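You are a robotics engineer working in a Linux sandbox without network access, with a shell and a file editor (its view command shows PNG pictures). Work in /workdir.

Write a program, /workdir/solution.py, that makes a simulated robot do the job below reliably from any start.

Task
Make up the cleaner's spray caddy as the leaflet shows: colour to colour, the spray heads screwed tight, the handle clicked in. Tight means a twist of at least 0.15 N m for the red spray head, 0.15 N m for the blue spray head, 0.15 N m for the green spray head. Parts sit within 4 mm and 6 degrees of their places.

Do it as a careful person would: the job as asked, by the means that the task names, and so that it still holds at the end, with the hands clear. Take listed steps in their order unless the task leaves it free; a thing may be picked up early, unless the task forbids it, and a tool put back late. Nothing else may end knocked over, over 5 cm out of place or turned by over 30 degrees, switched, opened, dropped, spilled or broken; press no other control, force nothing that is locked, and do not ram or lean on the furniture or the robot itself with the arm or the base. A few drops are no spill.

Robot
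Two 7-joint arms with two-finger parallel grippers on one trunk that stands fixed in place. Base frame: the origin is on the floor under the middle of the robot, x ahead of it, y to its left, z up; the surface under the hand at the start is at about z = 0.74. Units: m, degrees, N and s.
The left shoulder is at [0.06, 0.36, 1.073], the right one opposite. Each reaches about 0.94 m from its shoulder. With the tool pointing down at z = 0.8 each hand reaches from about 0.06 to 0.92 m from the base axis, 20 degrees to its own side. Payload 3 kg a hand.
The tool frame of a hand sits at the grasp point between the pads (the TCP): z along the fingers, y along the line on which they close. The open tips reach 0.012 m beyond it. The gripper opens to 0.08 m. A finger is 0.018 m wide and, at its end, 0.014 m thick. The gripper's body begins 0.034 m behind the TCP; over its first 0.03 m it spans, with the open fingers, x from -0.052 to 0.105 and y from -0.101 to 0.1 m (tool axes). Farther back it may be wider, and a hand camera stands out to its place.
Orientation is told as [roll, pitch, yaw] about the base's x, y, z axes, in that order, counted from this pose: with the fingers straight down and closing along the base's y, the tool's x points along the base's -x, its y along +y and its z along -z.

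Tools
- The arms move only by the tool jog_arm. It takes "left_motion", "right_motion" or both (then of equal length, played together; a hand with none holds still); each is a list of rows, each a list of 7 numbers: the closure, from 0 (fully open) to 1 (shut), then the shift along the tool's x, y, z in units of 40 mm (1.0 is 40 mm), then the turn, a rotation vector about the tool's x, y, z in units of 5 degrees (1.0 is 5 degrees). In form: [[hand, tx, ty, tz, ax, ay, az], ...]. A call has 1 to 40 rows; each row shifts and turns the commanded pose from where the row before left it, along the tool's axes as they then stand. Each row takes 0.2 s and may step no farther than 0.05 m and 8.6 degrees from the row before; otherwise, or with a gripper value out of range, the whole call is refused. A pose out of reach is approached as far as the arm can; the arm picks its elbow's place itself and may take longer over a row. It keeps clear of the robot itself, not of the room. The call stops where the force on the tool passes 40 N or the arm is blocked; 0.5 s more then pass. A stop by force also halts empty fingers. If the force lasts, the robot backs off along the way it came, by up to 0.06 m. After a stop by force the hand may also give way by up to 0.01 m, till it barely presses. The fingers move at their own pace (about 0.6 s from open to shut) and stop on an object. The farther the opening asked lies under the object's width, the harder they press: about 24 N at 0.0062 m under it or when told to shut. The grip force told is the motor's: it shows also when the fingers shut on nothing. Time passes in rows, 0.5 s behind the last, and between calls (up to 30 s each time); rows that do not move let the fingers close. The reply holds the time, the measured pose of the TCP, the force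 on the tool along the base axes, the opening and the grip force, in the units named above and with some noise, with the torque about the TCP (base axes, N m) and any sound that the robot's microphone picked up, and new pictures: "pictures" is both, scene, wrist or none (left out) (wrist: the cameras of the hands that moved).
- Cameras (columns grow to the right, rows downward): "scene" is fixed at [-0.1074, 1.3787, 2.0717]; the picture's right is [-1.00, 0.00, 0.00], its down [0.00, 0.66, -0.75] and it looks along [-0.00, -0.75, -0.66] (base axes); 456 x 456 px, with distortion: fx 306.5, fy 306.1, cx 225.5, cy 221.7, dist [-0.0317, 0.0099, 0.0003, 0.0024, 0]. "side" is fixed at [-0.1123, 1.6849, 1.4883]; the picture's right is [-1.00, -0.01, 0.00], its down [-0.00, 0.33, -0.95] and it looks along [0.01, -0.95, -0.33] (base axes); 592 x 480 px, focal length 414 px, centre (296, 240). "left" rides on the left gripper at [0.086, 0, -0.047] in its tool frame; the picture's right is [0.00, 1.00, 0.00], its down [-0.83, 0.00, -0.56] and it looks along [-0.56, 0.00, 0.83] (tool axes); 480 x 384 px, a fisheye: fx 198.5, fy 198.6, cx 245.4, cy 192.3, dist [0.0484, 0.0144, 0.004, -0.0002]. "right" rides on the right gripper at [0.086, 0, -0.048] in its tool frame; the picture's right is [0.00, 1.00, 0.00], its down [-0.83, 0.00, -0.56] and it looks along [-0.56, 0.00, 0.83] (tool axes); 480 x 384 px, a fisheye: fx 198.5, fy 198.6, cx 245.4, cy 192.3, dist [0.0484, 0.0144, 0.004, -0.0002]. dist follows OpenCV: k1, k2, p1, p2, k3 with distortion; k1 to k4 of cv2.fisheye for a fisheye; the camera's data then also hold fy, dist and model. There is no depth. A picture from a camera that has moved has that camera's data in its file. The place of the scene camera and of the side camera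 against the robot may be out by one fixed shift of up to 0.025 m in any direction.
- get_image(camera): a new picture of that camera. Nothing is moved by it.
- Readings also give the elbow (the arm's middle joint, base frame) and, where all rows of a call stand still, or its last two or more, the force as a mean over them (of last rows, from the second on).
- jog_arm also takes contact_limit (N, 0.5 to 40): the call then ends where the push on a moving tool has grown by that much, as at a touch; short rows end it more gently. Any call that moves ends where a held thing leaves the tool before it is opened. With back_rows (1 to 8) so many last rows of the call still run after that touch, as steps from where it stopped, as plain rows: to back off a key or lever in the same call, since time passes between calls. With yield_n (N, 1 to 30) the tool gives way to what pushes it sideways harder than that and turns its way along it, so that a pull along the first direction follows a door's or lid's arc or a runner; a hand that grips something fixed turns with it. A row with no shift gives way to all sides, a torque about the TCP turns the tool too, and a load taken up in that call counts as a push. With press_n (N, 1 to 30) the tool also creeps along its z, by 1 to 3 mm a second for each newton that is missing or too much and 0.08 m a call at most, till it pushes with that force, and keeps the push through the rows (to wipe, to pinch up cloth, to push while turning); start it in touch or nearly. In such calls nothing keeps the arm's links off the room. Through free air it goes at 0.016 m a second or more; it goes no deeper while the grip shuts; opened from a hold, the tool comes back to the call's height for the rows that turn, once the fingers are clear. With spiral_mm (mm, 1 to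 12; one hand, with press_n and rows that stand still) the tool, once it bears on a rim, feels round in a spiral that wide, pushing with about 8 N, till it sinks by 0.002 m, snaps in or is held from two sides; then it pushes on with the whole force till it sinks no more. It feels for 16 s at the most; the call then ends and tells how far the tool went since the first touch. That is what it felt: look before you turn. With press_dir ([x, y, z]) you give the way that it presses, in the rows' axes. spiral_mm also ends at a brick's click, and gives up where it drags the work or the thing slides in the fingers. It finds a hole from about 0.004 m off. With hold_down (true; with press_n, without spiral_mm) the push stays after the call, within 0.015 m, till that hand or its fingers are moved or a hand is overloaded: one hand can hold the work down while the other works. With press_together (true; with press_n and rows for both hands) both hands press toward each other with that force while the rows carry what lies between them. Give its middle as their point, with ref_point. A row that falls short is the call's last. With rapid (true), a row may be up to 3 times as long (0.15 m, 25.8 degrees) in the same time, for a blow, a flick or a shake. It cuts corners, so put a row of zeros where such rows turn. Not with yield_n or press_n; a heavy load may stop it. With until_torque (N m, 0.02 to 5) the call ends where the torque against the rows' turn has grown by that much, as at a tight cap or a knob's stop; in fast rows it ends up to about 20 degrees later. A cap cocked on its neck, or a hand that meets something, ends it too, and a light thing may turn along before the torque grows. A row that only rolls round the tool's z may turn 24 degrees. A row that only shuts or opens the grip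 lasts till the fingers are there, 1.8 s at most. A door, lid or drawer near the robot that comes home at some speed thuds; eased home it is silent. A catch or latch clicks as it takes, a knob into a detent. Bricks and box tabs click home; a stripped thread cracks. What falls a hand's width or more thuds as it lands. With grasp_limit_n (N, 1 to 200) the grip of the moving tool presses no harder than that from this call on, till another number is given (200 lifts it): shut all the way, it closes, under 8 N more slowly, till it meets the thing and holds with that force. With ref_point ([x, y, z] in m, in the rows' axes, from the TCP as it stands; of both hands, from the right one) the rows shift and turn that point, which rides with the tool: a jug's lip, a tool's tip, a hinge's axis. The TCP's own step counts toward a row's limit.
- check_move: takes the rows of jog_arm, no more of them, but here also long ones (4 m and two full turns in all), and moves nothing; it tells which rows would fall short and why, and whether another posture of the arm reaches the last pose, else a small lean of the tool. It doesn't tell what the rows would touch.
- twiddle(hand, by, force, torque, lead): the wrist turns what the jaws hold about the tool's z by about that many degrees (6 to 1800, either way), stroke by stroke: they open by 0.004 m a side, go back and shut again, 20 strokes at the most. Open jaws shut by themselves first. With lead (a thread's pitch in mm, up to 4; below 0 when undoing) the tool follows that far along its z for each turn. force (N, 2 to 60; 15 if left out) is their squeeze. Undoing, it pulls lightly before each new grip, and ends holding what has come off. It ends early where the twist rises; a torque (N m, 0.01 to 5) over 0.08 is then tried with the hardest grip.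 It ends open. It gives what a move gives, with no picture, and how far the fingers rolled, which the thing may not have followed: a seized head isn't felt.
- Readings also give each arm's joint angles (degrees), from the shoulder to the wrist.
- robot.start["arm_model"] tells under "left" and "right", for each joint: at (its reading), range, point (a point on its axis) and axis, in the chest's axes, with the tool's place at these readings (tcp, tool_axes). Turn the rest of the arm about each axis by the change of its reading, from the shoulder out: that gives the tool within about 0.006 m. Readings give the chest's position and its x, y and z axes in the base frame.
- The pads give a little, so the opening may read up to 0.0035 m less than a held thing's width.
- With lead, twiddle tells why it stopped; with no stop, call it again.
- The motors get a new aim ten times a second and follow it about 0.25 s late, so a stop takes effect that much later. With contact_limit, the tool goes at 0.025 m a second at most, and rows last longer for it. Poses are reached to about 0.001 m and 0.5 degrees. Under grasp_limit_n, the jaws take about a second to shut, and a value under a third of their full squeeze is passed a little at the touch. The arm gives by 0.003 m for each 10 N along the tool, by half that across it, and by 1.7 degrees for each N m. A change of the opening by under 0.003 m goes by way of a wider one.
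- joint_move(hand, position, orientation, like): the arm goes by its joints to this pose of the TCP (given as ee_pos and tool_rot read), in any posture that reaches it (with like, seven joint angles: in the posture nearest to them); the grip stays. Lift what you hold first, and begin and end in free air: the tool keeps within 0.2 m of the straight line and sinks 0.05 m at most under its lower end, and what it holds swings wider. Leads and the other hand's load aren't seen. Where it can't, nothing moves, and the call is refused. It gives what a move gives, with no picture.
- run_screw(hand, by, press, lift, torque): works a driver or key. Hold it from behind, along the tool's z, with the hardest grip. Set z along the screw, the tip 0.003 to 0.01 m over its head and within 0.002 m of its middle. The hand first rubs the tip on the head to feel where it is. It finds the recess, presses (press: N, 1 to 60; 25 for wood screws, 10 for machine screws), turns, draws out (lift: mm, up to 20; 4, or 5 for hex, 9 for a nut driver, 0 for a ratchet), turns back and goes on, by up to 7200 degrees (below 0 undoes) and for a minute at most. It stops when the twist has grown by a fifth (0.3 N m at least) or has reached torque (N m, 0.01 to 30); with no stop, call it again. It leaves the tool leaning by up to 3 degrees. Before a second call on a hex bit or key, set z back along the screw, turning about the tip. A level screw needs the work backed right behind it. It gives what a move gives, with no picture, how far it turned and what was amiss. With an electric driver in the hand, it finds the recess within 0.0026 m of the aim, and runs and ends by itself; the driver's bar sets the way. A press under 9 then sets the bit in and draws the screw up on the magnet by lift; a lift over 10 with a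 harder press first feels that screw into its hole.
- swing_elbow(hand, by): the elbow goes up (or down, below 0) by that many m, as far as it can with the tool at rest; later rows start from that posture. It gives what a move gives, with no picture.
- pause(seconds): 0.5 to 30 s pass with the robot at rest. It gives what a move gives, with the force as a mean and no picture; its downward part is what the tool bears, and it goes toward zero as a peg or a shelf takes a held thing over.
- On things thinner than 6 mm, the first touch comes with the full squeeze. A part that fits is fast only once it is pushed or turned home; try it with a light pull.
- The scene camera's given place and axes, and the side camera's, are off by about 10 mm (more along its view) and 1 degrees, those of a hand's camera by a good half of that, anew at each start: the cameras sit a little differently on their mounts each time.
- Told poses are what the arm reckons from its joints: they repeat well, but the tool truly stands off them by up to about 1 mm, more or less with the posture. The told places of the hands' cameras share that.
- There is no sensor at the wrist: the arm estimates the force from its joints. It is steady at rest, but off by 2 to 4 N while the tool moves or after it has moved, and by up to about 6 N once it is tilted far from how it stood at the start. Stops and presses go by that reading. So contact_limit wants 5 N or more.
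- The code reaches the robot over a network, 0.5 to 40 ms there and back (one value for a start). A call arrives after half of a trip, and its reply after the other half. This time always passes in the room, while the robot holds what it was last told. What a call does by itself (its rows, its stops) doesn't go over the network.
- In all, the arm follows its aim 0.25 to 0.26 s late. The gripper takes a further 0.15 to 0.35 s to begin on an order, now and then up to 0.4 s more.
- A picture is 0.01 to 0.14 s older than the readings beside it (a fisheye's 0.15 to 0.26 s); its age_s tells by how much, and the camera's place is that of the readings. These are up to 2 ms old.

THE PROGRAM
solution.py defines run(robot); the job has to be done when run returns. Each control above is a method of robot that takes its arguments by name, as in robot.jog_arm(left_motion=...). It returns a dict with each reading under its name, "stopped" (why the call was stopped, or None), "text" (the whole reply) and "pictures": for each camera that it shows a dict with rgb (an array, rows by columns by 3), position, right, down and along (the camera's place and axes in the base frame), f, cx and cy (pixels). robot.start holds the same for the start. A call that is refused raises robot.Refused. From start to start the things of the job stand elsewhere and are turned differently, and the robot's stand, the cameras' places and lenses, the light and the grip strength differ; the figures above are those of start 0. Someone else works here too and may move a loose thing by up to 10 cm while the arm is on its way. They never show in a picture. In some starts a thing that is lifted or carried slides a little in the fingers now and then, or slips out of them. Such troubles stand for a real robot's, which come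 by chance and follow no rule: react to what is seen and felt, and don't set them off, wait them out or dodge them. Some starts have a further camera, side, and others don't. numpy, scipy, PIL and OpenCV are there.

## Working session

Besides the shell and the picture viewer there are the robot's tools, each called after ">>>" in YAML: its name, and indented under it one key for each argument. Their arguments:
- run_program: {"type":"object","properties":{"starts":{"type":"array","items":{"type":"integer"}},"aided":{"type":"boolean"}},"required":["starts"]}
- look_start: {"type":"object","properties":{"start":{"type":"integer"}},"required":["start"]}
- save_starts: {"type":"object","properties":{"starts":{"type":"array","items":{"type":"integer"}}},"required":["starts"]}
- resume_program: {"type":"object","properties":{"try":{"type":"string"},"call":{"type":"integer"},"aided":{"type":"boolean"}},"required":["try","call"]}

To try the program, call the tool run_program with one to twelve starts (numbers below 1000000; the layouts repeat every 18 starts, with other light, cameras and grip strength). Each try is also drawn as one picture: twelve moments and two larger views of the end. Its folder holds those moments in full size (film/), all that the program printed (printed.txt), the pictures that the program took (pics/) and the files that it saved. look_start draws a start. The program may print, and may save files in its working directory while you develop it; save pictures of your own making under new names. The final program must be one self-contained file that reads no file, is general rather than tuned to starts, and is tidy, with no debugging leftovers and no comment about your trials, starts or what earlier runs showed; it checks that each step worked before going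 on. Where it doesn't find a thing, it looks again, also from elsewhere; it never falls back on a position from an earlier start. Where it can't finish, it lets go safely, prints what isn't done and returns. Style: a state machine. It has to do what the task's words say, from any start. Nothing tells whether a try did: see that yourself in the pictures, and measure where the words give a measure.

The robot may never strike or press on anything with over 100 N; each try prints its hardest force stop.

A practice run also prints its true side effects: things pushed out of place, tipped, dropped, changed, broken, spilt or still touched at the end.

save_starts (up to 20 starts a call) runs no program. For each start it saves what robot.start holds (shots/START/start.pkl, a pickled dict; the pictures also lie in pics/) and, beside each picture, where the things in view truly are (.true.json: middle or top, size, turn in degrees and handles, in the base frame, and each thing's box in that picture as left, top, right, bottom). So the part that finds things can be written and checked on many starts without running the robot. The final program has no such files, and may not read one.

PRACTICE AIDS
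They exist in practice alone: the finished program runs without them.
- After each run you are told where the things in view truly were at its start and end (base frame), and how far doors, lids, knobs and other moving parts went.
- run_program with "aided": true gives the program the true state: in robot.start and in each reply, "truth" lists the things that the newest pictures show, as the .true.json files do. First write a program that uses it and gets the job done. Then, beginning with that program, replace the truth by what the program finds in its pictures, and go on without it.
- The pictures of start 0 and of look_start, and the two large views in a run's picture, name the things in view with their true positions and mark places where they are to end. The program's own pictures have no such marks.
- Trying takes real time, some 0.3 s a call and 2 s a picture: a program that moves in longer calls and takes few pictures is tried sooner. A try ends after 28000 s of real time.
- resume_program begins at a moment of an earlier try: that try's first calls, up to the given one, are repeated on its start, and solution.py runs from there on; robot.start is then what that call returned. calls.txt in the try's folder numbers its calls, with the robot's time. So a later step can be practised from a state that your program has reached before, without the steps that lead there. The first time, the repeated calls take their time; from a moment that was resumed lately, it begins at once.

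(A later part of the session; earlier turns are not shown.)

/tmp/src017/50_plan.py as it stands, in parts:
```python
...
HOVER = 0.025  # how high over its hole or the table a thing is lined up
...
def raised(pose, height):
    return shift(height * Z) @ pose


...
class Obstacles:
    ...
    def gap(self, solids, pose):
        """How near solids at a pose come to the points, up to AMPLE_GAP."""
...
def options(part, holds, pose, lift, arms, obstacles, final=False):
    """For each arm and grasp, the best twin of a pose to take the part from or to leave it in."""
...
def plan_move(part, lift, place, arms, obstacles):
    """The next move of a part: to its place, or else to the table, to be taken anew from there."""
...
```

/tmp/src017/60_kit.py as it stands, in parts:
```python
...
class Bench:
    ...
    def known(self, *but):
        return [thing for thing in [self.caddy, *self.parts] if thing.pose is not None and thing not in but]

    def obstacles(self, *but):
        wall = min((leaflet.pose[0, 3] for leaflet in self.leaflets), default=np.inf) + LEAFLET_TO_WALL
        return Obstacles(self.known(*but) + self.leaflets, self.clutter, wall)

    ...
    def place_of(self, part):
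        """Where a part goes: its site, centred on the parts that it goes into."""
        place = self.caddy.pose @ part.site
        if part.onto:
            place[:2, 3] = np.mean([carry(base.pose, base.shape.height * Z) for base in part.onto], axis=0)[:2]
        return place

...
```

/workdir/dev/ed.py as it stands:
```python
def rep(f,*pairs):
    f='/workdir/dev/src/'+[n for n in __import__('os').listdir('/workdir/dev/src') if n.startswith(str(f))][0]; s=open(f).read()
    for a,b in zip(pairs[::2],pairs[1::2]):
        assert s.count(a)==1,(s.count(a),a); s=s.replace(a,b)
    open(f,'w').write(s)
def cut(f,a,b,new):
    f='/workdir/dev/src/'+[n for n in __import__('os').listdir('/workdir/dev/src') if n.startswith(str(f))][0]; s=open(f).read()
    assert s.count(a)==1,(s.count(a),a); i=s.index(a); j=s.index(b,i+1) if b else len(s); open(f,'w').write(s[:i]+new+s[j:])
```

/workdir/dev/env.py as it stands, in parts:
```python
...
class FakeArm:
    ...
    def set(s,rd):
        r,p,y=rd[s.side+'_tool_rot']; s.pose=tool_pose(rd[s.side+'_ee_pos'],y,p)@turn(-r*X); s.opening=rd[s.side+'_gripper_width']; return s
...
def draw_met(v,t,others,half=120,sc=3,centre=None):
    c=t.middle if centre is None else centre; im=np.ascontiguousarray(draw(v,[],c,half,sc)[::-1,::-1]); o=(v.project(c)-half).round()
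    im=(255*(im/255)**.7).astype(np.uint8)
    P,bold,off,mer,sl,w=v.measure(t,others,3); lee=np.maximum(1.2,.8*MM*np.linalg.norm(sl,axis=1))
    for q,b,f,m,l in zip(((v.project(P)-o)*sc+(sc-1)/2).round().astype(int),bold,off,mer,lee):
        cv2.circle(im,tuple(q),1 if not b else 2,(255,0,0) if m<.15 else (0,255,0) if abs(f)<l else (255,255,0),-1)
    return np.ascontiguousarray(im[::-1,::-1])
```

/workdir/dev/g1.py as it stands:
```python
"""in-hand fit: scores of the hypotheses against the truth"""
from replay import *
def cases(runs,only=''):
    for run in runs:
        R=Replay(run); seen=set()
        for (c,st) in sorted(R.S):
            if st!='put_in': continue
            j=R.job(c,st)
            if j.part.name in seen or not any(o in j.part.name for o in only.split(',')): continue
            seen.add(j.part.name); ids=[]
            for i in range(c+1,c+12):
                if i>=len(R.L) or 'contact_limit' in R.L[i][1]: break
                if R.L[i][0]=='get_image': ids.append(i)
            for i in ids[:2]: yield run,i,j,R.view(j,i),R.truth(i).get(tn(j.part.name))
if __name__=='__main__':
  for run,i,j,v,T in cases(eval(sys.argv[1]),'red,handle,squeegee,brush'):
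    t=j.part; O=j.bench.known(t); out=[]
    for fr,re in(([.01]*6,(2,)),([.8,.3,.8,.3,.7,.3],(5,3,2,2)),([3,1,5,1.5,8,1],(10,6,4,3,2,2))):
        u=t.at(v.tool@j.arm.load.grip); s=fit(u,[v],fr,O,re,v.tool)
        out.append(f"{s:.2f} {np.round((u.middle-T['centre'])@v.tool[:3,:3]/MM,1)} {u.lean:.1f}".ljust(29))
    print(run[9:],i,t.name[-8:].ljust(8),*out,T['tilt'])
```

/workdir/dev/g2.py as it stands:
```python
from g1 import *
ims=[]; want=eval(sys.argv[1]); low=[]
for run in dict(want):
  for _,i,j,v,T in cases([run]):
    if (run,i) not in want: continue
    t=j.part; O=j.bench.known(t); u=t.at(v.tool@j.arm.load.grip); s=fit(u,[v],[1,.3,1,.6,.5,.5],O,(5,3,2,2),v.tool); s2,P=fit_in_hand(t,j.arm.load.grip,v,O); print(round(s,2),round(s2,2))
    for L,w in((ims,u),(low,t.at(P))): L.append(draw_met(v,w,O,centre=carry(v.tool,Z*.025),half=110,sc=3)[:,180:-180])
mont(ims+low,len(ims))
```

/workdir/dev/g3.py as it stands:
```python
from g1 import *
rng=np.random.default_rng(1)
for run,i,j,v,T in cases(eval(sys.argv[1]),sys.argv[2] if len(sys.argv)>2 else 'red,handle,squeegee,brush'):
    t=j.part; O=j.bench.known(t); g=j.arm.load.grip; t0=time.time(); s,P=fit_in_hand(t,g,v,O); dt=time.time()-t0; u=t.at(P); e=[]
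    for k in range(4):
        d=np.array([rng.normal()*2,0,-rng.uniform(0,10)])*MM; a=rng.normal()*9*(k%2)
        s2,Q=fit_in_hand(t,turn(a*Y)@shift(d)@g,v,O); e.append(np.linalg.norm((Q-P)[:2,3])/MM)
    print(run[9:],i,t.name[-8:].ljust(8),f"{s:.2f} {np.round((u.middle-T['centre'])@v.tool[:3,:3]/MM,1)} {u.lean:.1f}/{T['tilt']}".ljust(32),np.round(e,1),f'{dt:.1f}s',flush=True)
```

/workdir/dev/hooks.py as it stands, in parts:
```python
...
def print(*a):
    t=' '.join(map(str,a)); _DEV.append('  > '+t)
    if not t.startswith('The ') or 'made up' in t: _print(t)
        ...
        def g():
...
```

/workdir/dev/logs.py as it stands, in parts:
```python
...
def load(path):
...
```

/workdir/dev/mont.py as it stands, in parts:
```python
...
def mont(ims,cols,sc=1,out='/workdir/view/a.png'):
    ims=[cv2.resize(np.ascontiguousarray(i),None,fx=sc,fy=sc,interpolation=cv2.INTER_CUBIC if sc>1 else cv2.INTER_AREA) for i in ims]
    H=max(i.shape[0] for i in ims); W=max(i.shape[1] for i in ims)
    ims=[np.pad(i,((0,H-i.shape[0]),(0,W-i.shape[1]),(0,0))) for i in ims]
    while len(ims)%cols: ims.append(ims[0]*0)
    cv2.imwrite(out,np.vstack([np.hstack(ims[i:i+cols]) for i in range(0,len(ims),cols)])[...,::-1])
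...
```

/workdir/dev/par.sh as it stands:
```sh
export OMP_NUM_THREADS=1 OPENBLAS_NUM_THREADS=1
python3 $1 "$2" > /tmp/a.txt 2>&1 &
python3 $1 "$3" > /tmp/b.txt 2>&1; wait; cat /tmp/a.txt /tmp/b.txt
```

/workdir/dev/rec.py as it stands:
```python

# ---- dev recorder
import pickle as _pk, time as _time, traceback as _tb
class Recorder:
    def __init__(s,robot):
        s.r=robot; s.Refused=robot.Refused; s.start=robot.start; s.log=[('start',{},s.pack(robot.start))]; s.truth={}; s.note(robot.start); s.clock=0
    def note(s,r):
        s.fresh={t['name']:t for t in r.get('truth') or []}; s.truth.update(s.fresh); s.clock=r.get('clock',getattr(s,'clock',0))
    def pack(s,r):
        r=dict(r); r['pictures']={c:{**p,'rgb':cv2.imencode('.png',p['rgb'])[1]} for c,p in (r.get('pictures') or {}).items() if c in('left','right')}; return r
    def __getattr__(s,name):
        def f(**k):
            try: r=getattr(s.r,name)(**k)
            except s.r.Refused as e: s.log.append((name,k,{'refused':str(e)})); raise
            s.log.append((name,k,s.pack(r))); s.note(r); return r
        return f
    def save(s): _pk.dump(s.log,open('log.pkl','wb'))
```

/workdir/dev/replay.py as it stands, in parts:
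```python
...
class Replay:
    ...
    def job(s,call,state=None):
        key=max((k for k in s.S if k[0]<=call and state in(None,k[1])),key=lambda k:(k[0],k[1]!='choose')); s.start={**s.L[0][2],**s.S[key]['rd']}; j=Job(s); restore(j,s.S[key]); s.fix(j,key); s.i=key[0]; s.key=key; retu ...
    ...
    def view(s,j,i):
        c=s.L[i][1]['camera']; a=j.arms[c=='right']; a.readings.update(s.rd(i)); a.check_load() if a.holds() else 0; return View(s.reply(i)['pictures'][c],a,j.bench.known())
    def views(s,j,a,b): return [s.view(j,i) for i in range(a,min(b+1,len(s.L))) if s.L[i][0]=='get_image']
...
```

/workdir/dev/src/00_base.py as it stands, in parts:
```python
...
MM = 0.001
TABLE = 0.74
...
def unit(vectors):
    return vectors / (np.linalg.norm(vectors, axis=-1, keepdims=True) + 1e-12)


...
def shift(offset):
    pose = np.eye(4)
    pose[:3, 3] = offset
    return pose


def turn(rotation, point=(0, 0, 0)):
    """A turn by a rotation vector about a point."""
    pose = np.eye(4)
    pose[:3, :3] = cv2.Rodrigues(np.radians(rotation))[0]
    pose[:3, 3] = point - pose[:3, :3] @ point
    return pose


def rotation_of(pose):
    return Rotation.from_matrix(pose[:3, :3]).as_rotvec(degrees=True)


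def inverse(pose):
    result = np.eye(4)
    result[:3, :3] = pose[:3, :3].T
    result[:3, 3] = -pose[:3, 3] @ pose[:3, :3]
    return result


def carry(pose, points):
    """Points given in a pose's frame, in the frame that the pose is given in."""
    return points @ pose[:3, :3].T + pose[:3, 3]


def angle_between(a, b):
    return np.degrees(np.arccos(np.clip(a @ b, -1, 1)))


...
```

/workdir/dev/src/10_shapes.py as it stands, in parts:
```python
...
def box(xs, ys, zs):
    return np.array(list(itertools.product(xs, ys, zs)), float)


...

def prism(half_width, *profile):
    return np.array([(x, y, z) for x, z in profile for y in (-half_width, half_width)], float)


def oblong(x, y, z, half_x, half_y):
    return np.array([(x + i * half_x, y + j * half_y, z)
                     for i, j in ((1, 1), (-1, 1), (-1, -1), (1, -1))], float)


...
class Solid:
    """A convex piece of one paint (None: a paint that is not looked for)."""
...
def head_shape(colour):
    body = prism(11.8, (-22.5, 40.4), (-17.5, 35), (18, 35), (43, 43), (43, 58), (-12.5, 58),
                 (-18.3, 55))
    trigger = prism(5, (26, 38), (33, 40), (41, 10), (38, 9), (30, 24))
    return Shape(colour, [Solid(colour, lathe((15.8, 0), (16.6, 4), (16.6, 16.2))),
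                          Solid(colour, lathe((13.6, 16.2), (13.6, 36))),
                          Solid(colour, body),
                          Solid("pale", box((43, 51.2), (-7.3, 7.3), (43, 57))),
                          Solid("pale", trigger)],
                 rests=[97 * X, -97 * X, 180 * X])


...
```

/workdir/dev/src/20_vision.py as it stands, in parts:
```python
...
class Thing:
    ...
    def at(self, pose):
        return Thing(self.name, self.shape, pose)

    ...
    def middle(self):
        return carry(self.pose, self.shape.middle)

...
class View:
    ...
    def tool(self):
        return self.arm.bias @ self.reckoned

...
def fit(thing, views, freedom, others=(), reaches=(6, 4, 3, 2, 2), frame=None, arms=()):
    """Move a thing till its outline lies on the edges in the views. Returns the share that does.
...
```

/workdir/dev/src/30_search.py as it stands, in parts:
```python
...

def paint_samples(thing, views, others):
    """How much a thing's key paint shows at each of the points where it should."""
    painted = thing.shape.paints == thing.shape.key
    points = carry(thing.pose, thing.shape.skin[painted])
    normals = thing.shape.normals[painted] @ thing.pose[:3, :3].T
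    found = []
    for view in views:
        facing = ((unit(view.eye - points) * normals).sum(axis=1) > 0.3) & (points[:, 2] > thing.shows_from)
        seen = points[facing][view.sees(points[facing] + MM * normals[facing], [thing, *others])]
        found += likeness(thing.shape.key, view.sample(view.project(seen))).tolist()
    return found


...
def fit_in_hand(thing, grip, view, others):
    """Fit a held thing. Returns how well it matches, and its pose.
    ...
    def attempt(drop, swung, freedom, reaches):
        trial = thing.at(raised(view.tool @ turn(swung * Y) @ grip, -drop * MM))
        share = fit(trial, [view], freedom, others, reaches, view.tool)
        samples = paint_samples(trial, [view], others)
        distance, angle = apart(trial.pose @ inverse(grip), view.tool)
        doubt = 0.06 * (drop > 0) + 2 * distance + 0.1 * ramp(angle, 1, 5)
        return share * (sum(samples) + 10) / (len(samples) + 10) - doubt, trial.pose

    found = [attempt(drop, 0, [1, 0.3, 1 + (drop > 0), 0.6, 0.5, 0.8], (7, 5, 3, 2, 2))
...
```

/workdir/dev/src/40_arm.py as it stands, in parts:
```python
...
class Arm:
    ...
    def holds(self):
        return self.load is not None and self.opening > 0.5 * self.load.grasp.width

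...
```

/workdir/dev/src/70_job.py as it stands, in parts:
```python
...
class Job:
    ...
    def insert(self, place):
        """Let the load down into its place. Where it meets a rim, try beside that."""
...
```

```bash
cd /workdir/dev; export OMP_NUM_THREADS=1 OPENBLAS_NUM_THREADS=1; cat > g8.py <<'E'
from g1 import *
ims=[]
for run,i0 in (('017_start16',196),('017_start10',251)):
  for _,i,j,v,T in cases([run],'red spray'):
    if i!=i0: continue
    t=j.part; O=j.bench.known(t); u=t.at(v.tool@j.arm.load.grip); ims.append(draw_met(v,u,O,centre=carry(v.tool,Z*.018),half=95,sc=4))
for run in ('017_start8','017_start1'):
    R=Replay(run)
    for c,st in sorted(R.S):
        if st=='pick' and R.S[c,st]['part']==6:
            j=R.job(c,st); t=j.part; O=j.bench.known(t); V=R.views(j,c+1,c+12)[:2]; s=fit(t,V,[3,3,3,1,1,3],O)
            if s>.6: ims.append(draw_met(V[0],t,O,half=47.5,sc=8)); break
mont(ims,2)
E
python3 g8.py
```

```text
(no output)
```

View /workdir/view/a.png

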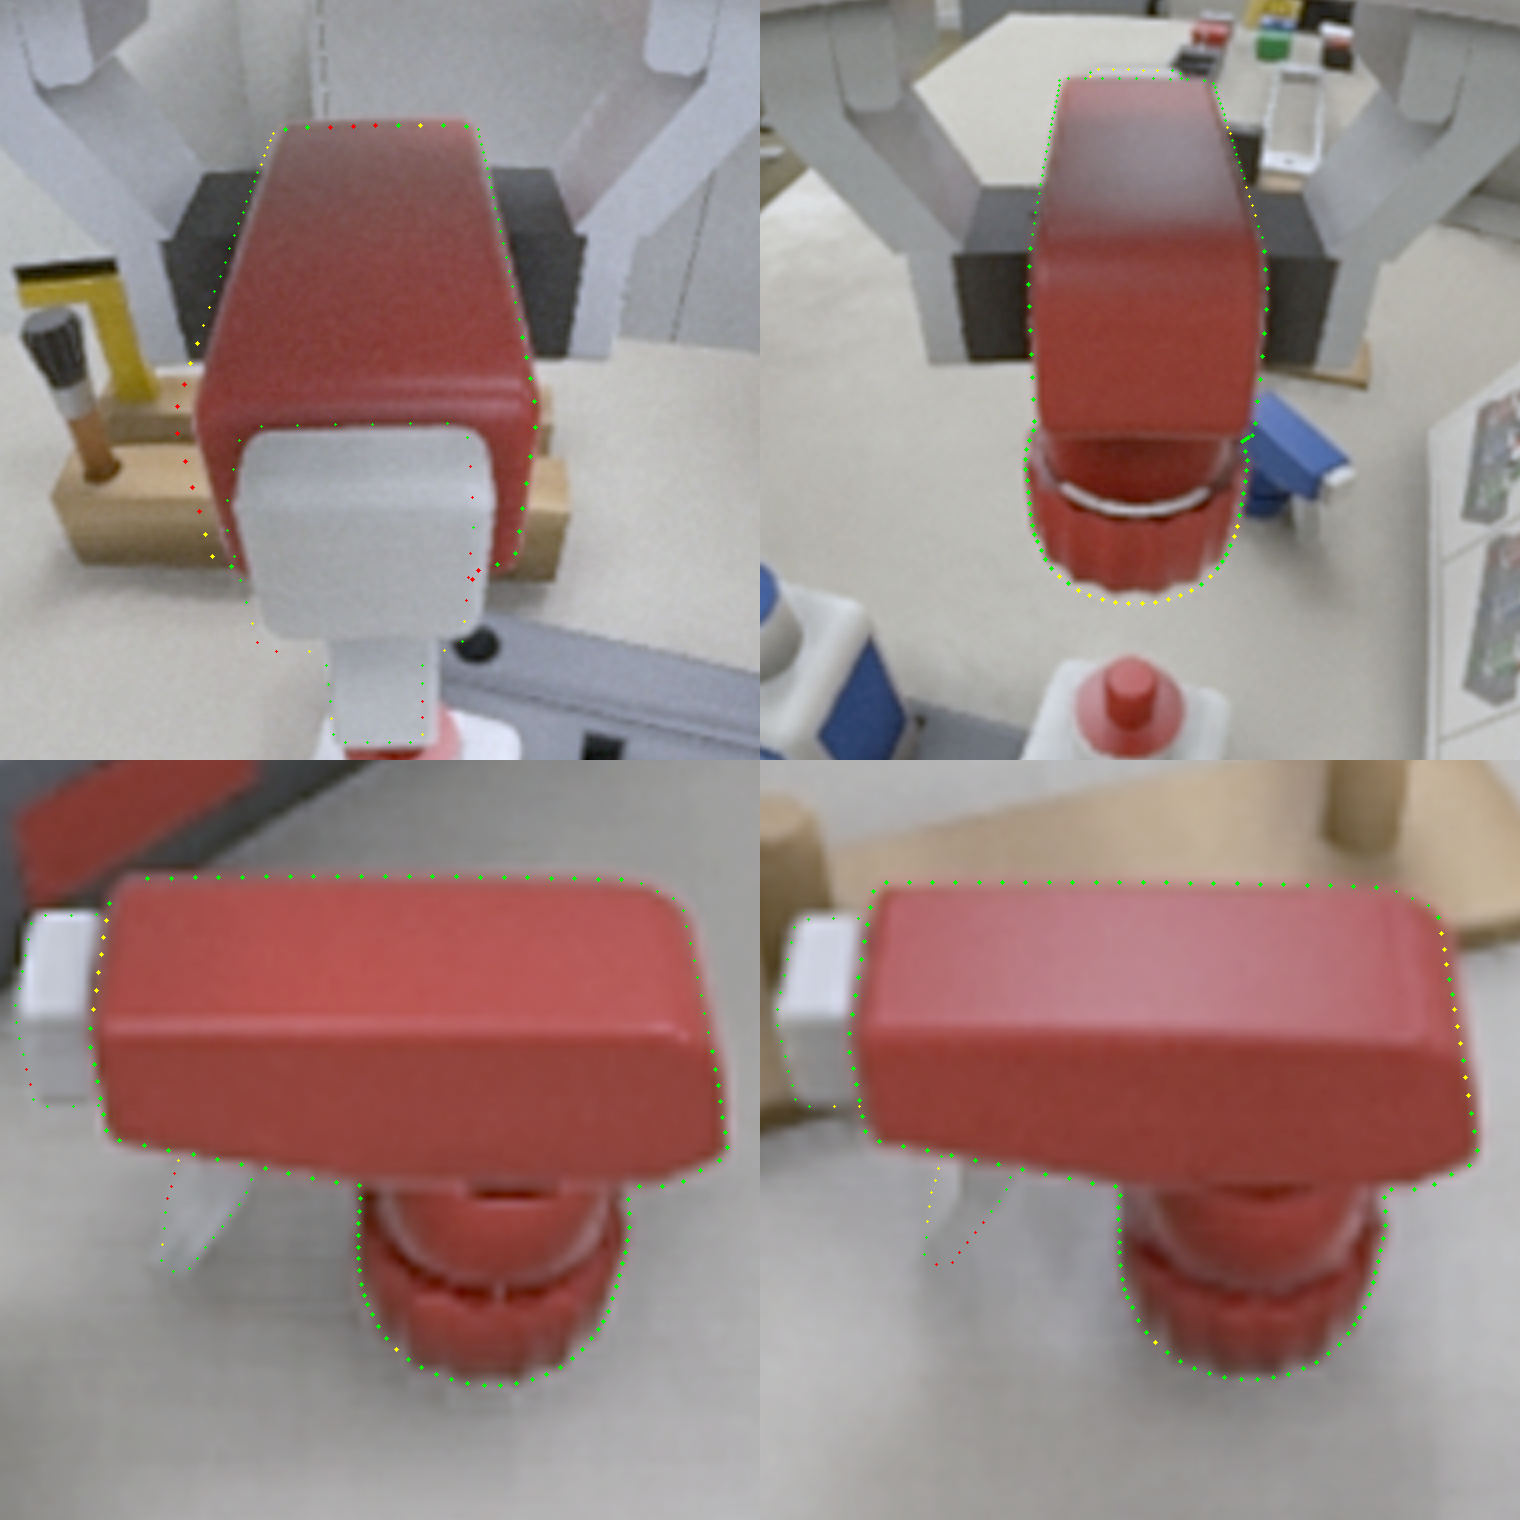

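```bash
cd /workdir/dev; export OMP_NUM_THREADS=1 OPENBLAS_NUM_THREADS=1; cat > /tmp/e4.py <<'E'
import sys; sys.path.insert(0,'/workdir/dev')
from ed import *
cut(10,'def prism(','def oblong','''def prism(half_width, *profile, bevel=0.0):
    inset = profile - bevel * np.sign(profile - np.mean(profile, axis=0))
    return np.array([(x, side * y, z) for y, points in ((half_width - bevel, profile), (half_width, inset))
                     for x, z in points for side in (-1, 1)], float)


''')
rep(10,'''    body = prism(11.8, (-22.5, 40.4), (-17.5, 35), (18, 35), (43, 43), (43, 58), (-12.5, 58),
                 (-18.3, 55))
    trigger = prism(5,''','''    body = prism(12, (-22.6, 40.4), (-17.5, 34.8), (18, 34.8), (42.8, 43), (42.8, 57), (41.3, 58.2),
                 (-12.5, 58.2), (-18.5, 55), bevel=1)
    trigger = prism(5.5,''','''Solid("pale", box((43, 51.2), (-7.3, 7.3), (43, 57)))''',
'''Solid("pale", prism(7.8, (41, 43.3), (51, 43.3), (51, 57), (41, 57), bevel=1))''')
E
python3 /tmp/e4.py; python3 g3.py "['017_start%d'%s for s in (1,3,4,6,10,7,8,9,16,17)]" head | awk 'NR%2==1'
```

```text
1 215 ray head 0.82 [-0.5 -0.4  0.1] 0.2/0      [0.1 0.1 0.6 0.2] 0.2s
1 279 ray head 0.81 [ 0.1  0.2 -0.4] 0.1/0      [0.1 1.1 0.6 0.5] 0.2s
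1 344 ray head 0.85 [-0.4  0.3 -1.2] 0.0/0      [0.  1.7 0.5 1.7] 0.2s
3 285 ray head 0.73 [ 0.1  0.4 -0.8] 0.3/0      [0.9 0.3 0.2 0.1] 0.2s
3 353 ray head 0.70 [ 0.6  0.1 -1.1] 0.2/1      [0.5 0.5 0.5 0.8] 1.0s
3 418 ray head 0.81 [ 0.8 -0.1 -0.4] 0.2/1      [0.3 0.4 0.1 1. ] 0.2s
4 197 ray head 0.62 [ 0.8  0.6 -0.5] 0.1/0      [0.2 1.2 0.2 1.4] 1.0s
4 263 ray head 0.64 [ 0.6  0.1 -0.4] 0.3/0      [0.8 0.2 0.8 0.9] 1.1s
4 328 ray head 0.74 [ 0.2  0.5 -0.4] 0.1/0      [0.2 0.1 0.2 0. ] 0.2s
6 231 ray head 0.70 [-0.6 -0.6  0.1] 0.1/0      [0.2 0.2 0.1 2.3] 1.0s
6 295 ray head 0.68 [-1.  -0.5 -0.4] 28.4/29    [ 0.  33.1  0.1  0. ] 1.1s
6 492 ray head 0.85 [-0.5 -0.3 -0.9] 0.3/1      [0.3 0.3 0.3 0.3] 0.2s
10 251 ray head 0.52 [ 0.1  0.3 -0.9] 0.2/0      [1.2 2.3 1.2 1.7] 1.1s
10 452 ray head 0.80 [ 0.4  0.5 -1. ] 0.2/0      [ 0.2 10.   0.3  7. ] 0.2s
10 525 ray head 0.76 [-0.6  0.1 -0.9] 0.1/0      [0.3 4.9 2.1 0.3] 0.2s
7 198 ray head 0.80 [ 0.8  0.  -0.6] 0.2/0      [0.5 0.8 0.6 0.6] 0.2s
7 275 ray head 0.71 [ 0.8 -0.2 -0.7] 0.3/0      [0.  0.8 0.6 0.3] 0.2s
7 347 ray head 0.74 [-0.4 -0.4 -1.2] 0.2/0      [0.8 6.4 0.5 1.2] 0.2s
8 200 ray head 0.70 [-0.6  0.2 -0. ] 0.1/0      [0.1 0.6 0.3 0.1] 1.6s
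8 334 ray head 0.84 [-1.2  0.6 -0.6] 0.0/0      [0.6 1.2 0.  0.5] 0.3s
8 400 ray head 0.71 [-1.2  0.1 -0.1] 0.1/0      [0.5 0.5 0.4 0.1] 0.2s
9 217 ray head 0.77 [-0.2  0.  -0.1] 0.3/0      [0.  0.5 0.3 0.3] 0.2s
9 281 ray head 0.72 [-0.9  0.2 -0.3] 0.1/1      [0.4 1.4 0.3 0.2] 0.2s
9 366 ray head 0.73 [-0.2  0.4  0.2] 0.1/1      [0.3 0.3 0.6 0.1] 0.2s
16 196 ray head 0.62 [ 0.5  0.5 -0.6] 0.1/0      [2.1 2.4 0.8 2.6] 1.3s
16 315 ray head 0.41 [-0.4  0.3 -0.2] 0.2/0      [0.2 1.9 0.7 4.2] 1.3s
16 417 ray head 0.78 [-0.2 -0.2 -0.3] 0.1/0      [0.7 0.7 0.3 0.9] 0.2s
17 198 ray head 0.65 [ 0.5 -0.1 -1.1] 0.0/0      [0.1 2.1 0.4 1.9] 1.3s
17 271 ray head 0.75 [-1.8  0.2  2.1] 0.3/1      [4.1 0.7 1.6 1.8] 0.2s
17 338 ray head 0.83 [ 0.8 -0.  -1. ] 0.4/0      [0.2 0.3 0.  0.1] 0.3s
```

```bash
cd /workdir/dev; export OMP_NUM_THREADS=1 OPENBLAS_NUM_THREADS=1; sed -i 's/centre=carry(v.tool,Z\*.025),half=110,sc=3)\[:,180:-180\]/centre=carry(v.tool,Z*.016),half=90,sc=3)[:,90:-90]/' g2.py; python3 g2.py "[('017_start17',271),('017_start10',251),('017_start16',315),('017_start4',197)]"; grep -n -A3 "PUT_IN blue spray" ../runs/017_start17/dev.txt
```

```text
0.84 0.75
0.84 0.52
0.6 0.41
0.89 0.62
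109:[268 551.2s] PUT_IN blue spray head
110-  grip [271] [-0.3  0.8  0.1] [ 0.1 -6.6  0. ] blue spray head err [-2.2 -1.8  1.9] tilt 6.5/1 yaw -157.0/-158.0 foot 0.945
111-  grip [273] [-0.1  0.2 -0.7] [-0.1  7.   0.1] blue spray head err [-0.2 -0.7 -0.1] tilt 6.9/7 yaw -157.2/-158.0 foot 0.915
112-  grip [275] [ 0.  0. -0.] [0. 0. 0.] blue spray head err [-0.  -0.8  0.6] tilt 0.3/1 yaw -157.3/-158.0 foot 0.92
```

View /workdir/view/a.png

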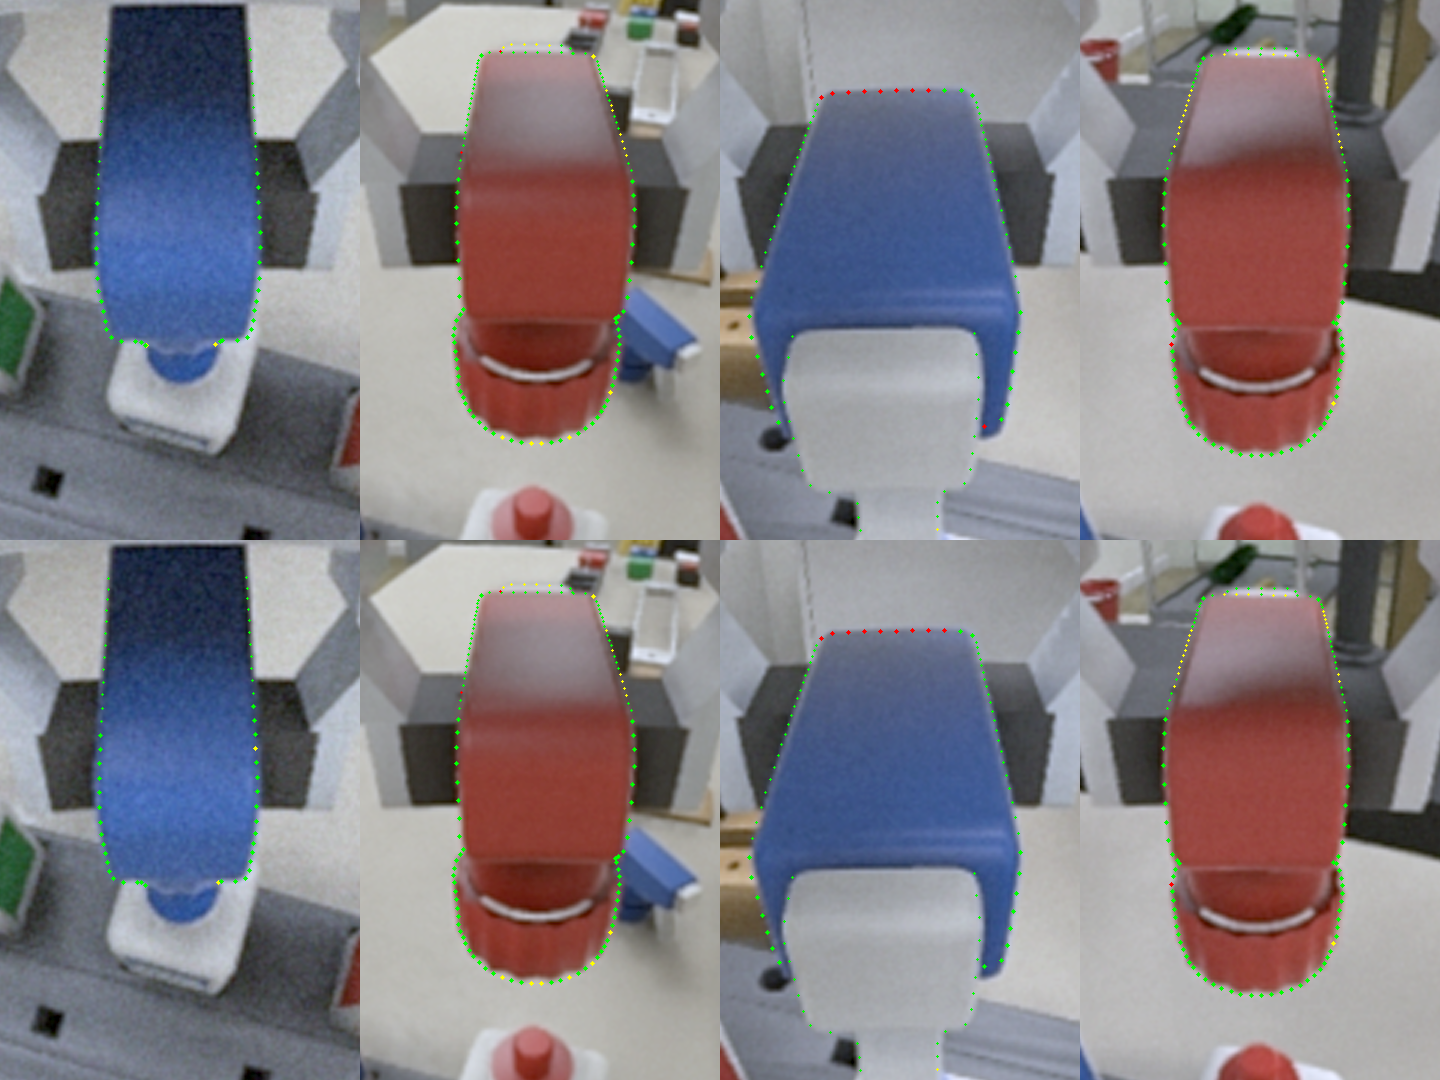

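```bash
cd /workdir/dev; export OMP_NUM_THREADS=1 OPENBLAS_NUM_THREADS=1; cat > /tmp/e5.py <<'E'
import sys; sys.path.insert(0,'/workdir/dev')
from ed import *
rep(30,'''        return share * (sum(samples) + 10) / (len(samples) + 10) - doubt, trial.pose
''','''        return share * (sum(samples) + 20) / (len(samples) + 20) - doubt, trial.pose
''','''        samples = paint_samples(trial, [view], others)
        distance''','''        samples = paint_samples(trial, [view], others, steepness=0.52)
        distance''','def paint_samples(thing, views, others):','def paint_samples(thing, views, others, steepness=0.3):',
'''        facing = ((unit(view.eye - points) * normals).sum(axis=1) > 0.3) & (points[:, 2] > thing.shows_from)
''','''        facing = (unit(view.eye - points) * normals).sum(axis=1) > steepness
        facing &= points[:, 2] > thing.shows_from
''')
E
python3 /tmp/e5.py; cat > g9.py <<'E'
"""in-hand: unchanged grips and pure slides; prints only the odd ones"""
from g1 import *
rng=np.random.default_rng(1); E={}
for run,i,j,v,T in cases(eval(sys.argv[1])):
    t=j.part; O=j.bench.known(t); g=j.arm.load.grip; s,P=fit_in_hand(t,g,v,O); u=t.at(P); e=[]
    if not T or not j.arm.holds(): continue
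    for d in(3,6,11):
        s2,Q=fit_in_hand(t,inverse(v.tool)@raised(v.tool@g,d*MM),v,O); e.append((np.linalg.norm((Q-P)[:2,3])/MM,(Q-P)[2,3]/MM))
    err=(u.middle-T['centre'])@v.tool[:3,:3]/MM; E.setdefault(t.name[-5:],[]).append([s,*err,*np.abs(e).max(0)])
    if np.abs(err).max()>1.7 or abs(u.lean-T['tilt'])>1.5 or np.abs(e).max()>2.5 or s<.5: print(run[9:],i,t.name[-8:].ljust(8),f"{s:.2f} {np.round(err,1)} {u.lean:.1f}/{T['tilt']}".ljust(32),np.round(e,1).tolist(),flush=True)
for k,e in E.items(): print(k,len(e),np.median(e,0),np.std(e,0))
E
sh par.sh g9.py "['017_start%d'%s for s in (1,3,4,6,10)]" "['017_start%d'%s for s in (7,8,9,16,17)]"
```

```text
1 172 n refill 0.68 [-0.9 -0.  -0.4] 0.8/1      [[1.4, 1.8], [0.8, -3.0], [1.0, -1.0]]
1 281 ray head 0.79 [-0.2 -0.2 -0.3] 0.2/0      [[1.1, 2.8], [0.0, 0.0], [0.1, 0.1]]
1 424 handle   0.76 [-1.  -0.1 -0.2] 0.5/0      [[0.3, 2.7], [0.2, 0.9], [0.1, 11.0]]
3 123 d refill 0.85 [ 0.   0.1 -0.1] 0.3/1      [[2.0, -2.8], [0.0, 0.0], [0.2, 0.2]]
3 483 handle   0.72 [ 1.2 -0.8 -0.2] 0.3/0      [[1.0, 2.4], [1.8, 5.3], [0.1, -0.2]]
3 485 handle   0.61 [ 1.5  0.2 -0.2] 0.5/1      [[0.7, 2.7], [0.8, 2.8], [0.6, 2.8]]
4 396 handle   0.66 [ 1.2  0.  -0.2] 0.5/0      [[0.8, 0.4], [0.2, 6.2], [0.2, 11.2]]
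4 422 squeegee 0.76 [ 1.  -0.3 -2. ] 0.7/1      [[1.8, 2.1], [0.3, -0.4], [0.5, -0.3]]
4 424 squeegee 0.78 [ 0.8 -0.4 -1.8] 0.6/1      [[0.4, -0.4], [0.5, -0.4], [0.4, -0.4]]
6 295 ray head 0.68 [-1.  -0.5 -0.4] 28.4/29    [[0.1, 0.1], [25.9, 0.4], [25.8, 4.4]]
6 298 ray head 0.65 [-0.4 -1.1 -1.3] 2.1/0      [[0.1, 0.1], [1.3, 1.1], [17.8, 16.1]]
6 574 handle   0.70 [ 0.6 -0.3 -0.7] 0.1/0      [[1.0, 2.7], [1.9, 5.5], [1.6, 5.2]]
6 576 handle   0.63 [ 0.8  0.8 -1.3] 0.0/0      [[0.8, 2.2], [0.3, 5.9], [0.2, 10.9]]
10 527 ray head 0.73 [-0.8 -0.3 -0.4] 0.4/1      [[3.3, -0.4], [0.8, -0.3], [2.3, -0.2]]
ottle 30 [ 0.87  0.03 -0.12 -0.9   0.14  0.45] [0.1  0.4  0.45 0.32 0.12 0.4 ]
efill 30 [ 0.86  0.01  0.05 -0.66  1.35  1.84] [0.05 0.51 0.44 0.54 0.48 0.7 ]
 head 30 [ 0.82  0.11  0.02 -0.56  0.47  0.74] [0.05 0.53 0.43 0.35 5.45 2.85]
andle 8 [ 0.71  0.96 -0.03 -0.24  0.83  5.38] [0.07 0.78 0.47 0.63 0.52 3.97]
eegee 8 [ 0.8   0.71 -0.37 -0.68  0.91  1.22] [0.04 0.29 0.3  0.7  0.74 0.99]
brush 6 [ 0.77  0.1   0.17 -0.41  0.28  0.26] [0.11 0.41 0.53 0.43 0.31 0.46]
7 101 n bottle 0.59 [-0.2  0.1 -1.8] 0.3/1      [[0.3, 0.0], [0.7, -0.3], [0.3, 0.0]]
7 277 ray head 0.81 [ 1.  -0.3 -1. ] 0.3/0      [[0.4, 2.7], [0.3, 0.4], [0.4, 0.6]]
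7 542 handle   0.66 [ 1.2 -0.3 -0.1] 0.2/0      [[0.9, 2.6], [0.2, 0.3], [0.1, 0.2]]
7 544 handle   0.60 [ 0.8 -0.6  0.1] 0.7/1      [[0.2, 2.8], [9.8, -7.2], [0.1, 11.0]]
7 599 squeegee 0.60 [-1.1  0.4 -0.4] 0.2/0      [[0.4, 3.2], [0.3, 2.2], [0.1, -0.3]]
7 601 squeegee 0.58 [ 0.5  0.8 -1.3] 6.3/8      [[2.6, 2.5], [1.0, 1.0], [2.6, 2.5]]
8 152 e refill 0.79 [-1.6 -0.3  0.8] 0.9/0      [[1.2, 1.6], [2.5, 1.0], [0.9, 1.3]]
8 467 handle   0.69 [-0.9 -0.  -0.3] 0.7/1      [[2.8, -0.7], [2.4, -1.2], [2.3, -1.4]]
9 175 n refill 0.81 [ 0.6  0.6 -0.8] 0.3/0      [[1.3, 1.7], [0.0, 0.0], [1.8, 2.5]]
9 439 handle   0.70 [0.9 0.1 1.2] 0.3/0         [[1.0, 2.6], [0.6, 1.5], [0.8, 2.2]]
9 442 handle   0.55 [1.2 0.7 1.7] 0.1/1         [[0.3, 4.2], [2.0, 4.7], [0.2, 12.3]]
9 471 squeegee 0.75 [-0.1  0.1 -0.6] 0.7/1      [[1.3, 1.9], [2.4, 3.2], [2.5, 3.3]]
9 474 squeegee 0.73 [ 0.1 -0.3  0.4] 0.7/1      [[1.4, 1.6], [0.7, 0.7], [2.2, 2.7]]
16 123 d refill 0.75 [ 0.  -0.3  0. ] 1.1/0      [[0.3, 2.8], [0.1, -0.2], [0.1, 0.3]]
16 173 n refill 0.51 [ 0.2 -0.5 -0. ] 0.6/0      [[1.3, 2.3], [4.1, -0.4], [3.5, 4.6]]
16 196 ray head 0.72 [ 0.5  0.5 -0.6] 0.1/0      [[1.4, 0.0], [2.7, -0.1], [0.2, 0.6]]
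16 198 ray head 0.73 [ 0.  -0.3 -1.2] 0.1/0      [[1.0, 0.0], [2.8, -0.1], [1.8, 0.1]]
16 549 handle   0.79 [ 0.4  0.2 -0.1] 0.6/1      [[0.4, 3.3], [1.8, -0.7], [0.3, 11.4]]
16 575 squeegee 0.58 [-0.8  0.2 -0.4] 0.3/0      [[0.6, 2.9], [0.6, 5.9], [0.1, -0.1]]
16 577 squeegee 0.57 [-0.1  0.2 -0.1] 0.6/1      [[0.5, 2.9], [0.5, 5.8], [0.1, -0.1]]
17 273 ray head 0.88 [ 0.3 -0.4  0.2] 6.6/7      [[0.3, 2.9], [0.2, -1.8], [0.1, -0.9]]
17 407 handle   0.72 [ 0.  -0.9 -0.2] 0.1/0      [[1.0, 2.6], [1.9, 5.3], [1.2, 2.9]]
17 409 handle   0.75 [ 0.5 -0.9 -0.4] 0.1/0      [[2.1, 2.8], [0.5, 0.7], [0.7, 1.1]]
ottle 30 [ 0.59 -0.05 -0.12 -0.93  0.3   0.55] [0.16 0.35 0.5  0.37 0.22 0.26]
efill 30 [ 0.84 -0.25 -0.13 -0.44  1.34  1.89] [0.09 0.58 0.38 0.56 0.7  0.67]
 head 30 [ 0.82 -0.19  0.06 -0.43  0.7   0.97] [0.08 0.6  0.34 0.44 0.66 0.62]
andle 10 [ 0.71  0.48 -0.08 -0.13  1.83  2.73] [0.09 0.64 0.52 0.71 2.61 4.39]
eegee 10 [ 0.74 -0.01  0.17 -0.41  1.1   2.62] [0.12 0.47 0.45 0.64 0.92 1.84]
brush 6 [ 0.81 -0.12 -0.15 -0.01  0.8   1.35] [0.05 0.42 0.29 0.35 0.25 0.44]
```

```bash
cd /workdir/dev; export OMP_NUM_THREADS=1 OPENBLAS_NUM_THREADS=1; cat > l1.py <<'E'
from replay import *
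import os
out=[];lat=[]
for d in sorted(glob.glob(f'/workdir/runs/017*')):
    L=pickle.load(open(d+'/log.pkl','rb'))
    for i,(n,k,r) in enumerate(L):
        if n!='jog_arm' or 'refused' in r: continue
        side='left' if 'left_motion' in k else 'right'; p=L[i-1][2]
        if side+'_ee_pos' not in p: continue
        A,B=FakeArm(side).set(p).pose,FakeArm(side).set(r).pose; M=np.array(k[side+'_motion']); rad=unit((A[:3,3]-(0.06,.36 if side=='left' else -.36,0))*(1,1,0)); F=np.c_[rad,np.cross(Z,rad),Z]
        if abs(M[:,4:]).max()>.05 or r['stopped']: continue
        want=A[:3,:3]@M[:,1:4].sum(0)*.04
        if 'contact_limit' in k and angle_between(A[:3,2],-Z)<2 and r[side+'_grip_force']<5: out.append(np.r_[((B-A)[:3,3]-want*Z)@F/MM,rotation_of(B@inverse(A))@F])
        if 'contact_limit' not in k and i+1<len(L) and 'contact_limit' in L[i+1][1] and np.linalg.norm(want[:2])<.004 and np.linalg.norm(want[:2])>.0005 and r[side+'_grip_force']>5: lat.append(np.r_[want@F/MM,(B-A)[:3,3]@F/MM])
out=np.array(out); print(len(out),out.mean(0),out.std(0)); lat=np.array(lat); print(lat[::6][:25])
E
python3 l1.py
```

```text
274 [ 0.17  0.04 -0.2   0.01  0.01 -0.01] [0.36 0.39 0.46 0.04 0.06 0.06]
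[[  1.43  -0.33 -47.48   1.16  -0.6  -47.6 ]]
```

```bash
cd /workdir/dev; export OMP_NUM_THREADS=1 OPENBLAS_NUM_THREADS=1; cat > l2.py <<'E'
from replay import *
# aim minus pose after every call of a put_in, aim rebuilt from the rows
def show(run,c):
    R=Replay(run); s=R.S[c,'put_in']; side=('left','right')[s['arm']]; aim=s['arms'][s['arm']]['aim']; o=[]; ref=None
    for i in range(c+1,c+40):
        n,k,r=R.L[i]
        if n!='jog_arm': continue
        M=np.array(k[side+'_motion']); B=FakeArm(side).set(r).pose
        if M[0,0]<1: break
        for m in M: aim=aim@shift(m[1:4]*.04)@turn(m[4:]*5)
        if r['stopped']: aim[2,3]=B[2,3]
        rad=unit((B[:3,3]-(0.06,.36 if side=='left' else -.36,0))*(1,1,0)); F=np.c_[rad,np.cross(Z,rad)]
        o.append((i,'P' if 'contact_limit' in k else 'm',aim[:3,3].copy(),(B-aim)[:3,3]@F/MM,np.array(r[side+'_ft_force'])))
    for i,t,a,e,f in o: print(i,t,(a-o[-1][2])@F/MM,e,f@np.c_[F,Z])
show('017_start7',196); print(); show('017_start16',194)
E
grep "PUT_IN red spray" ../runs/017_start{7,16}/dev.txt; python3 l2.py
```

```text
../runs/017_start7/dev.txt:[196 390.8s] PUT_IN red spray head
../runs/017_start16/dev.txt:[194 396.8s] PUT_IN red spray head
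197 m [-0.39 -2.1 ] [ 0.47 -0.62] [ 2.12 -2.41  1.  ]
199 m [ 0.35 -0.17] [ 0.08 -0.24] [ 1.57 -0.55  1.1 ]
201 m [0.31 0.43] [ 0.3  -0.58] [-0.52 -0.15  0.3 ]
202 P [0.31 0.43] [ 0.69 -0.91] [ 0.9  -1.33  0.4 ]
205 m [-0.  0.] [ 0.93 -0.4 ] [ 1.45 -1.54 -0.2 ]
206 P [0. 0.] [ 0.46 -0.77] [ 0.58 -2.21  3.9 ]

195 m [ 5.28 -1.42] [1.23 0.58] [0.35 0.37 0.2 ]
197 m [ 3.15 -1.8 ] [ 0.88 -0.04] [ 0.35 -0.85 -1.9 ]
199 m [ 2.82 -1.13] [1.55 0.37] [ 0.94 -1.17 -0.3 ]
201 m [ 2.51 -1.01] [1.25 0.43] [ 1.   -0.03 -0.5 ]
202 P [ 2.45 -1.03] [1.59 0.05] [-1.74  1.1  -0.8 ]
205 m [1.78 0.04] [ 1.44 -0.02] [-1.2  0.5 -0.1]
206 P [1.75 0.03] [2.15 0.22] [-0.97  1.39 -0.4 ]
209 m [ 2.7  -1.78] [1.58 0.11] [-0.52  2.32  0.7 ]
210 P [ 2.68 -1.79] [2.02 0.04] [-0.61  1.04  0.6 ]
213 m [ 2.3  -0.96] [ 1.15 -0.57] [-0.33 -0.23  0.4 ]
214 P [ 2.28 -0.97] [ 2.16 -0.23] [0.11 0.2  1.2 ]
217 m [ 3.83 -1.04] [1.04 0.27] [0.68 0.6  0.  ]
218 P [ 3.81 -1.05] [1.9  0.13] [-1.26  0.58  0.7 ]
221 m [ 1.71 -1.79] [ 0.86 -0.22] [-0.29  0.41 -0.5 ]
222 P [ 1.69 -1.8 ] [1.67 0.22] [ 0.8   1.29 -0.5 ]
225 m [2.77 0.23] [1.55 0.32] [ 0.03  2.22 -1.  ]
226 P [2.74 0.21] [2.27 0.21] [0.73 0.88 0.4 ]
229 m [1.93 0.82] [ 1.36 -0.39] [ 0.98  1.05 -1.8 ]
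230 P [1.91 0.81] [ 1.88 -0.03] [-0.5   0.02 -0.3 ]
233 m [0. 0.] [1.34 0.78] [ 0.27 -0.91 -0.8 ]
```

```bash
cd /workdir/dev; export OMP_NUM_THREADS=1 OPENBLAS_NUM_THREADS=1; cat > dr.py <<'E'
from replay import *
import os
for d in sorted(glob.glob(f'/workdir/runs/{sys.argv[1]}*')):
    if not os.path.exists(d+'/snap.pkl'): continue
    R=Replay(os.path.basename(d)); L=R.L; g={}
    for i,(n,k,r) in enumerate(L):
        if 'left_gripper_width' not in r: continue
        for s in('left','right'):
            w=r[s+'_gripper_width']; f=r[s+'_grip_force']
            if f>8 and w>.004: g.setdefault(s,(i,r['clock'],np.array(r[s+'_ee_pos']),w))
            elif s in g:
                i0,t0,p0,w0=g.pop(s)
                if w<.004: print(d[14:],i,f'w {w0} after {r["clock"]-t0:.1f}s',np.array(r[s+'_ee_pos'])-p0,r['stopped'],r.get('heard'))
E
python3 dr.py 01; grep -h "no longer" ../runs/01[567]*/dev.txt | grep '!!' | sed 's/.*] //' | sort | uniq -c
```

```text
017_start10 615 w 0.0235 after 30.3s [-0.03 -0.08  0.12] stopped in row 14 (left hand): the held thing left the tool; the commanded pose is now the measured one thud
017_start14 230 w 0.0238 after 3.3s [ 0.11 -0.1   0.12] stopped in row 9 (right hand): the held thing left the tool; the commanded pose is now the measured one None
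017_start15 387 w 0.0237 after 3.1s [-0.02 -0.02  0.11] stopped in row 7 (left hand): the held thing left the tool; the commanded pose is now the measured one None
017_start16 487 w 0.0175 after 2.2s [-0.   -0.    0.06] stopped in row 6 (right hand): the held thing left the tool; the commanded pose is now the measured one None
      8 the blue bottle is no longer where it was
      1 the blue spray head is no longer where it was
      9 the caddy is no longer where it was
      1 the red bottle is no longer where it was
      3 the red spray head is no longer where it was
```

```bash
cd /workdir/dev; export OMP_NUM_THREADS=1 OPENBLAS_NUM_THREADS=1; cat > p2.py <<'E'
"""planner on parts toppled near their source"""
from replay import *
import os
def toppled(j,rng):
    t=j.part; O=j.bench.obstacles(t)
    for _ in range(3000):
        rest=t.shape.rests[rng.integers(1,len(t.shape.rests))]; d=rng.normal(size=2)*(.025+.4*t.shape.radius+_*2e-5)
        P=shift([*(t.middle[:2]+d),TABLE])@turn(rng.uniform(0,360)*Z)@rest
        if O.gap(t.shape.solids,P)>0 and carry(P,t.shape.corners)[:,0].max()<O.wall: return P
def picks(run,kinds):
    R=Replay(run); seen=set()
    for c,st in sorted(R.S):
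        k=R.S[c,st]['part']
        if st=='pick' and k not in seen and k in kinds: seen.add(k); yield c,R.job(c,st)
if __name__=='__main__':
  half,kinds=eval(sys.argv[1]); res={}; fails=[]
  for run in sorted(r for r in os.listdir('/workdir/runs') if r[:3] in('016','017'))[half::2]:
    for c,j in picks(run,kinds):
        t=j.part; b=j.bench; t.pose=toppled(j,np.random.default_rng(c)); t0=time.time()
        try: p=plan_move(t,HOVER,b.place_of(t),j.arms,b.obstacles(t)); r=f"{'F' if p.final else 'a'}{p.cost:.0f}"
        except Trouble: n=len(options(t,t.grasps,t.pose,HOVER,j.arms,b.obstacles(t))); r=f'X{n}'; fails.append((run,c,t.pose))
        res.setdefault(t.name,[]).append(f'{run[9:]}:{r}/{time.time()-t0:.0f}s')
  for k,v in res.items(): print(k.ljust(17),*v)
  pickle.dump(fails,open(f'/tmp/fails{half}.pkl','wb'))
E
time sh par.sh p2.py "0,(0,2,3,5,6,8,9,10,11)" "1,(0,2,3,5,6,8,9,10,11)"
```

```text
red bottle        0:F8/2s 12:F6/0s 2:X0/0s 1:X0/0s 14:F4/0s 16:F6/0s 3:X0/0s 6:F5/0s 8:X0/0s
green bottle      0:F5/0s 2:F6/0s 1:X0/0s 14:X0/0s 16:X0/0s 3:F6/0s 6:X0/0s 8:X0/0s
red refill        0:X0/1s 2:X0/1s 1:X0/1s 14:X0/1s 16:X0/1s 3:X0/1s 6:X0/1s 8:X0/1s
green refill      0:X0/1s 2:X0/1s 1:X0/1s 14:X0/1s 16:X0/1s 3:X0/1s 6:X0/1s 8:X0/1s
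red spray head    0:a11/2s 2:X0/0s 1:X0/0s 14:X1/2s 16:a14/2s 3:a14/2s 6:X1/2s 8:a8/2s
green spray head  0:X0/0s 1:a12/1s 16:X0/0s 3:a15/2s 6:a12/2s 8:a15/2s
handle            0:a15/0s 1:X0/0s 16:F6/0s 3:X2/0s 6:X0/0s 8:X0/0s
squeegee          0:X0/1s 1:X0/1s 16:X0/1s 3:X2/0s 6:X0/0s 8:X0/0s
brush             0:X0/1s 1:X0/1s 6:X0/1s 8:X0/1s
red bottle        11:X0/0s 5:F4/0s 10:X0/0s 15:a6/3s 17:X0/0s 4:X0/0s 7:X0/0s 9:a8/3s
green bottle      11:X0/0s 5:F11/2s 10:F5/0s 15:X0/0s 17:X0/0s 4:X0/0s 7:X0/0s 9:X0/0s
red refill        11:X0/1s 5:X0/1s 10:X0/1s 15:X0/1s 17:X0/1s 4:X0/1s 7:X0/1s 9:X0/1s
green refill      11:X0/1s 5:X0/1s 10:X0/1s 15:X0/1s 17:X0/1s 4:X0/1s 7:X0/1s 9:X0/1s
red spray head    11:a16/2s 5:X1/2s 10:a16/2s 15:a9/2s 17:a16/2s 4:X0/0s 7:a15/2s 9:a16/2s
green spray head  11:X0/0s 10:X0/0s 15:X0/0s 17:X0/0s 4:a13/2s 7:X3/2s 9:X0/0s
handle            11:F6/0s 17:X0/0s 4:X2/0s 7:X2/0s 9:X0/0s
squeegee          11:X0/1s 17:X0/0s 4:X0/0s 7:X0/1s 9:X0/0s
brush             11:X0/1s 17:X0/1s 4:X0/1s 9:X0/1s
real	1m25.668s
user	2m46.659s
sys	0m0.368s
```

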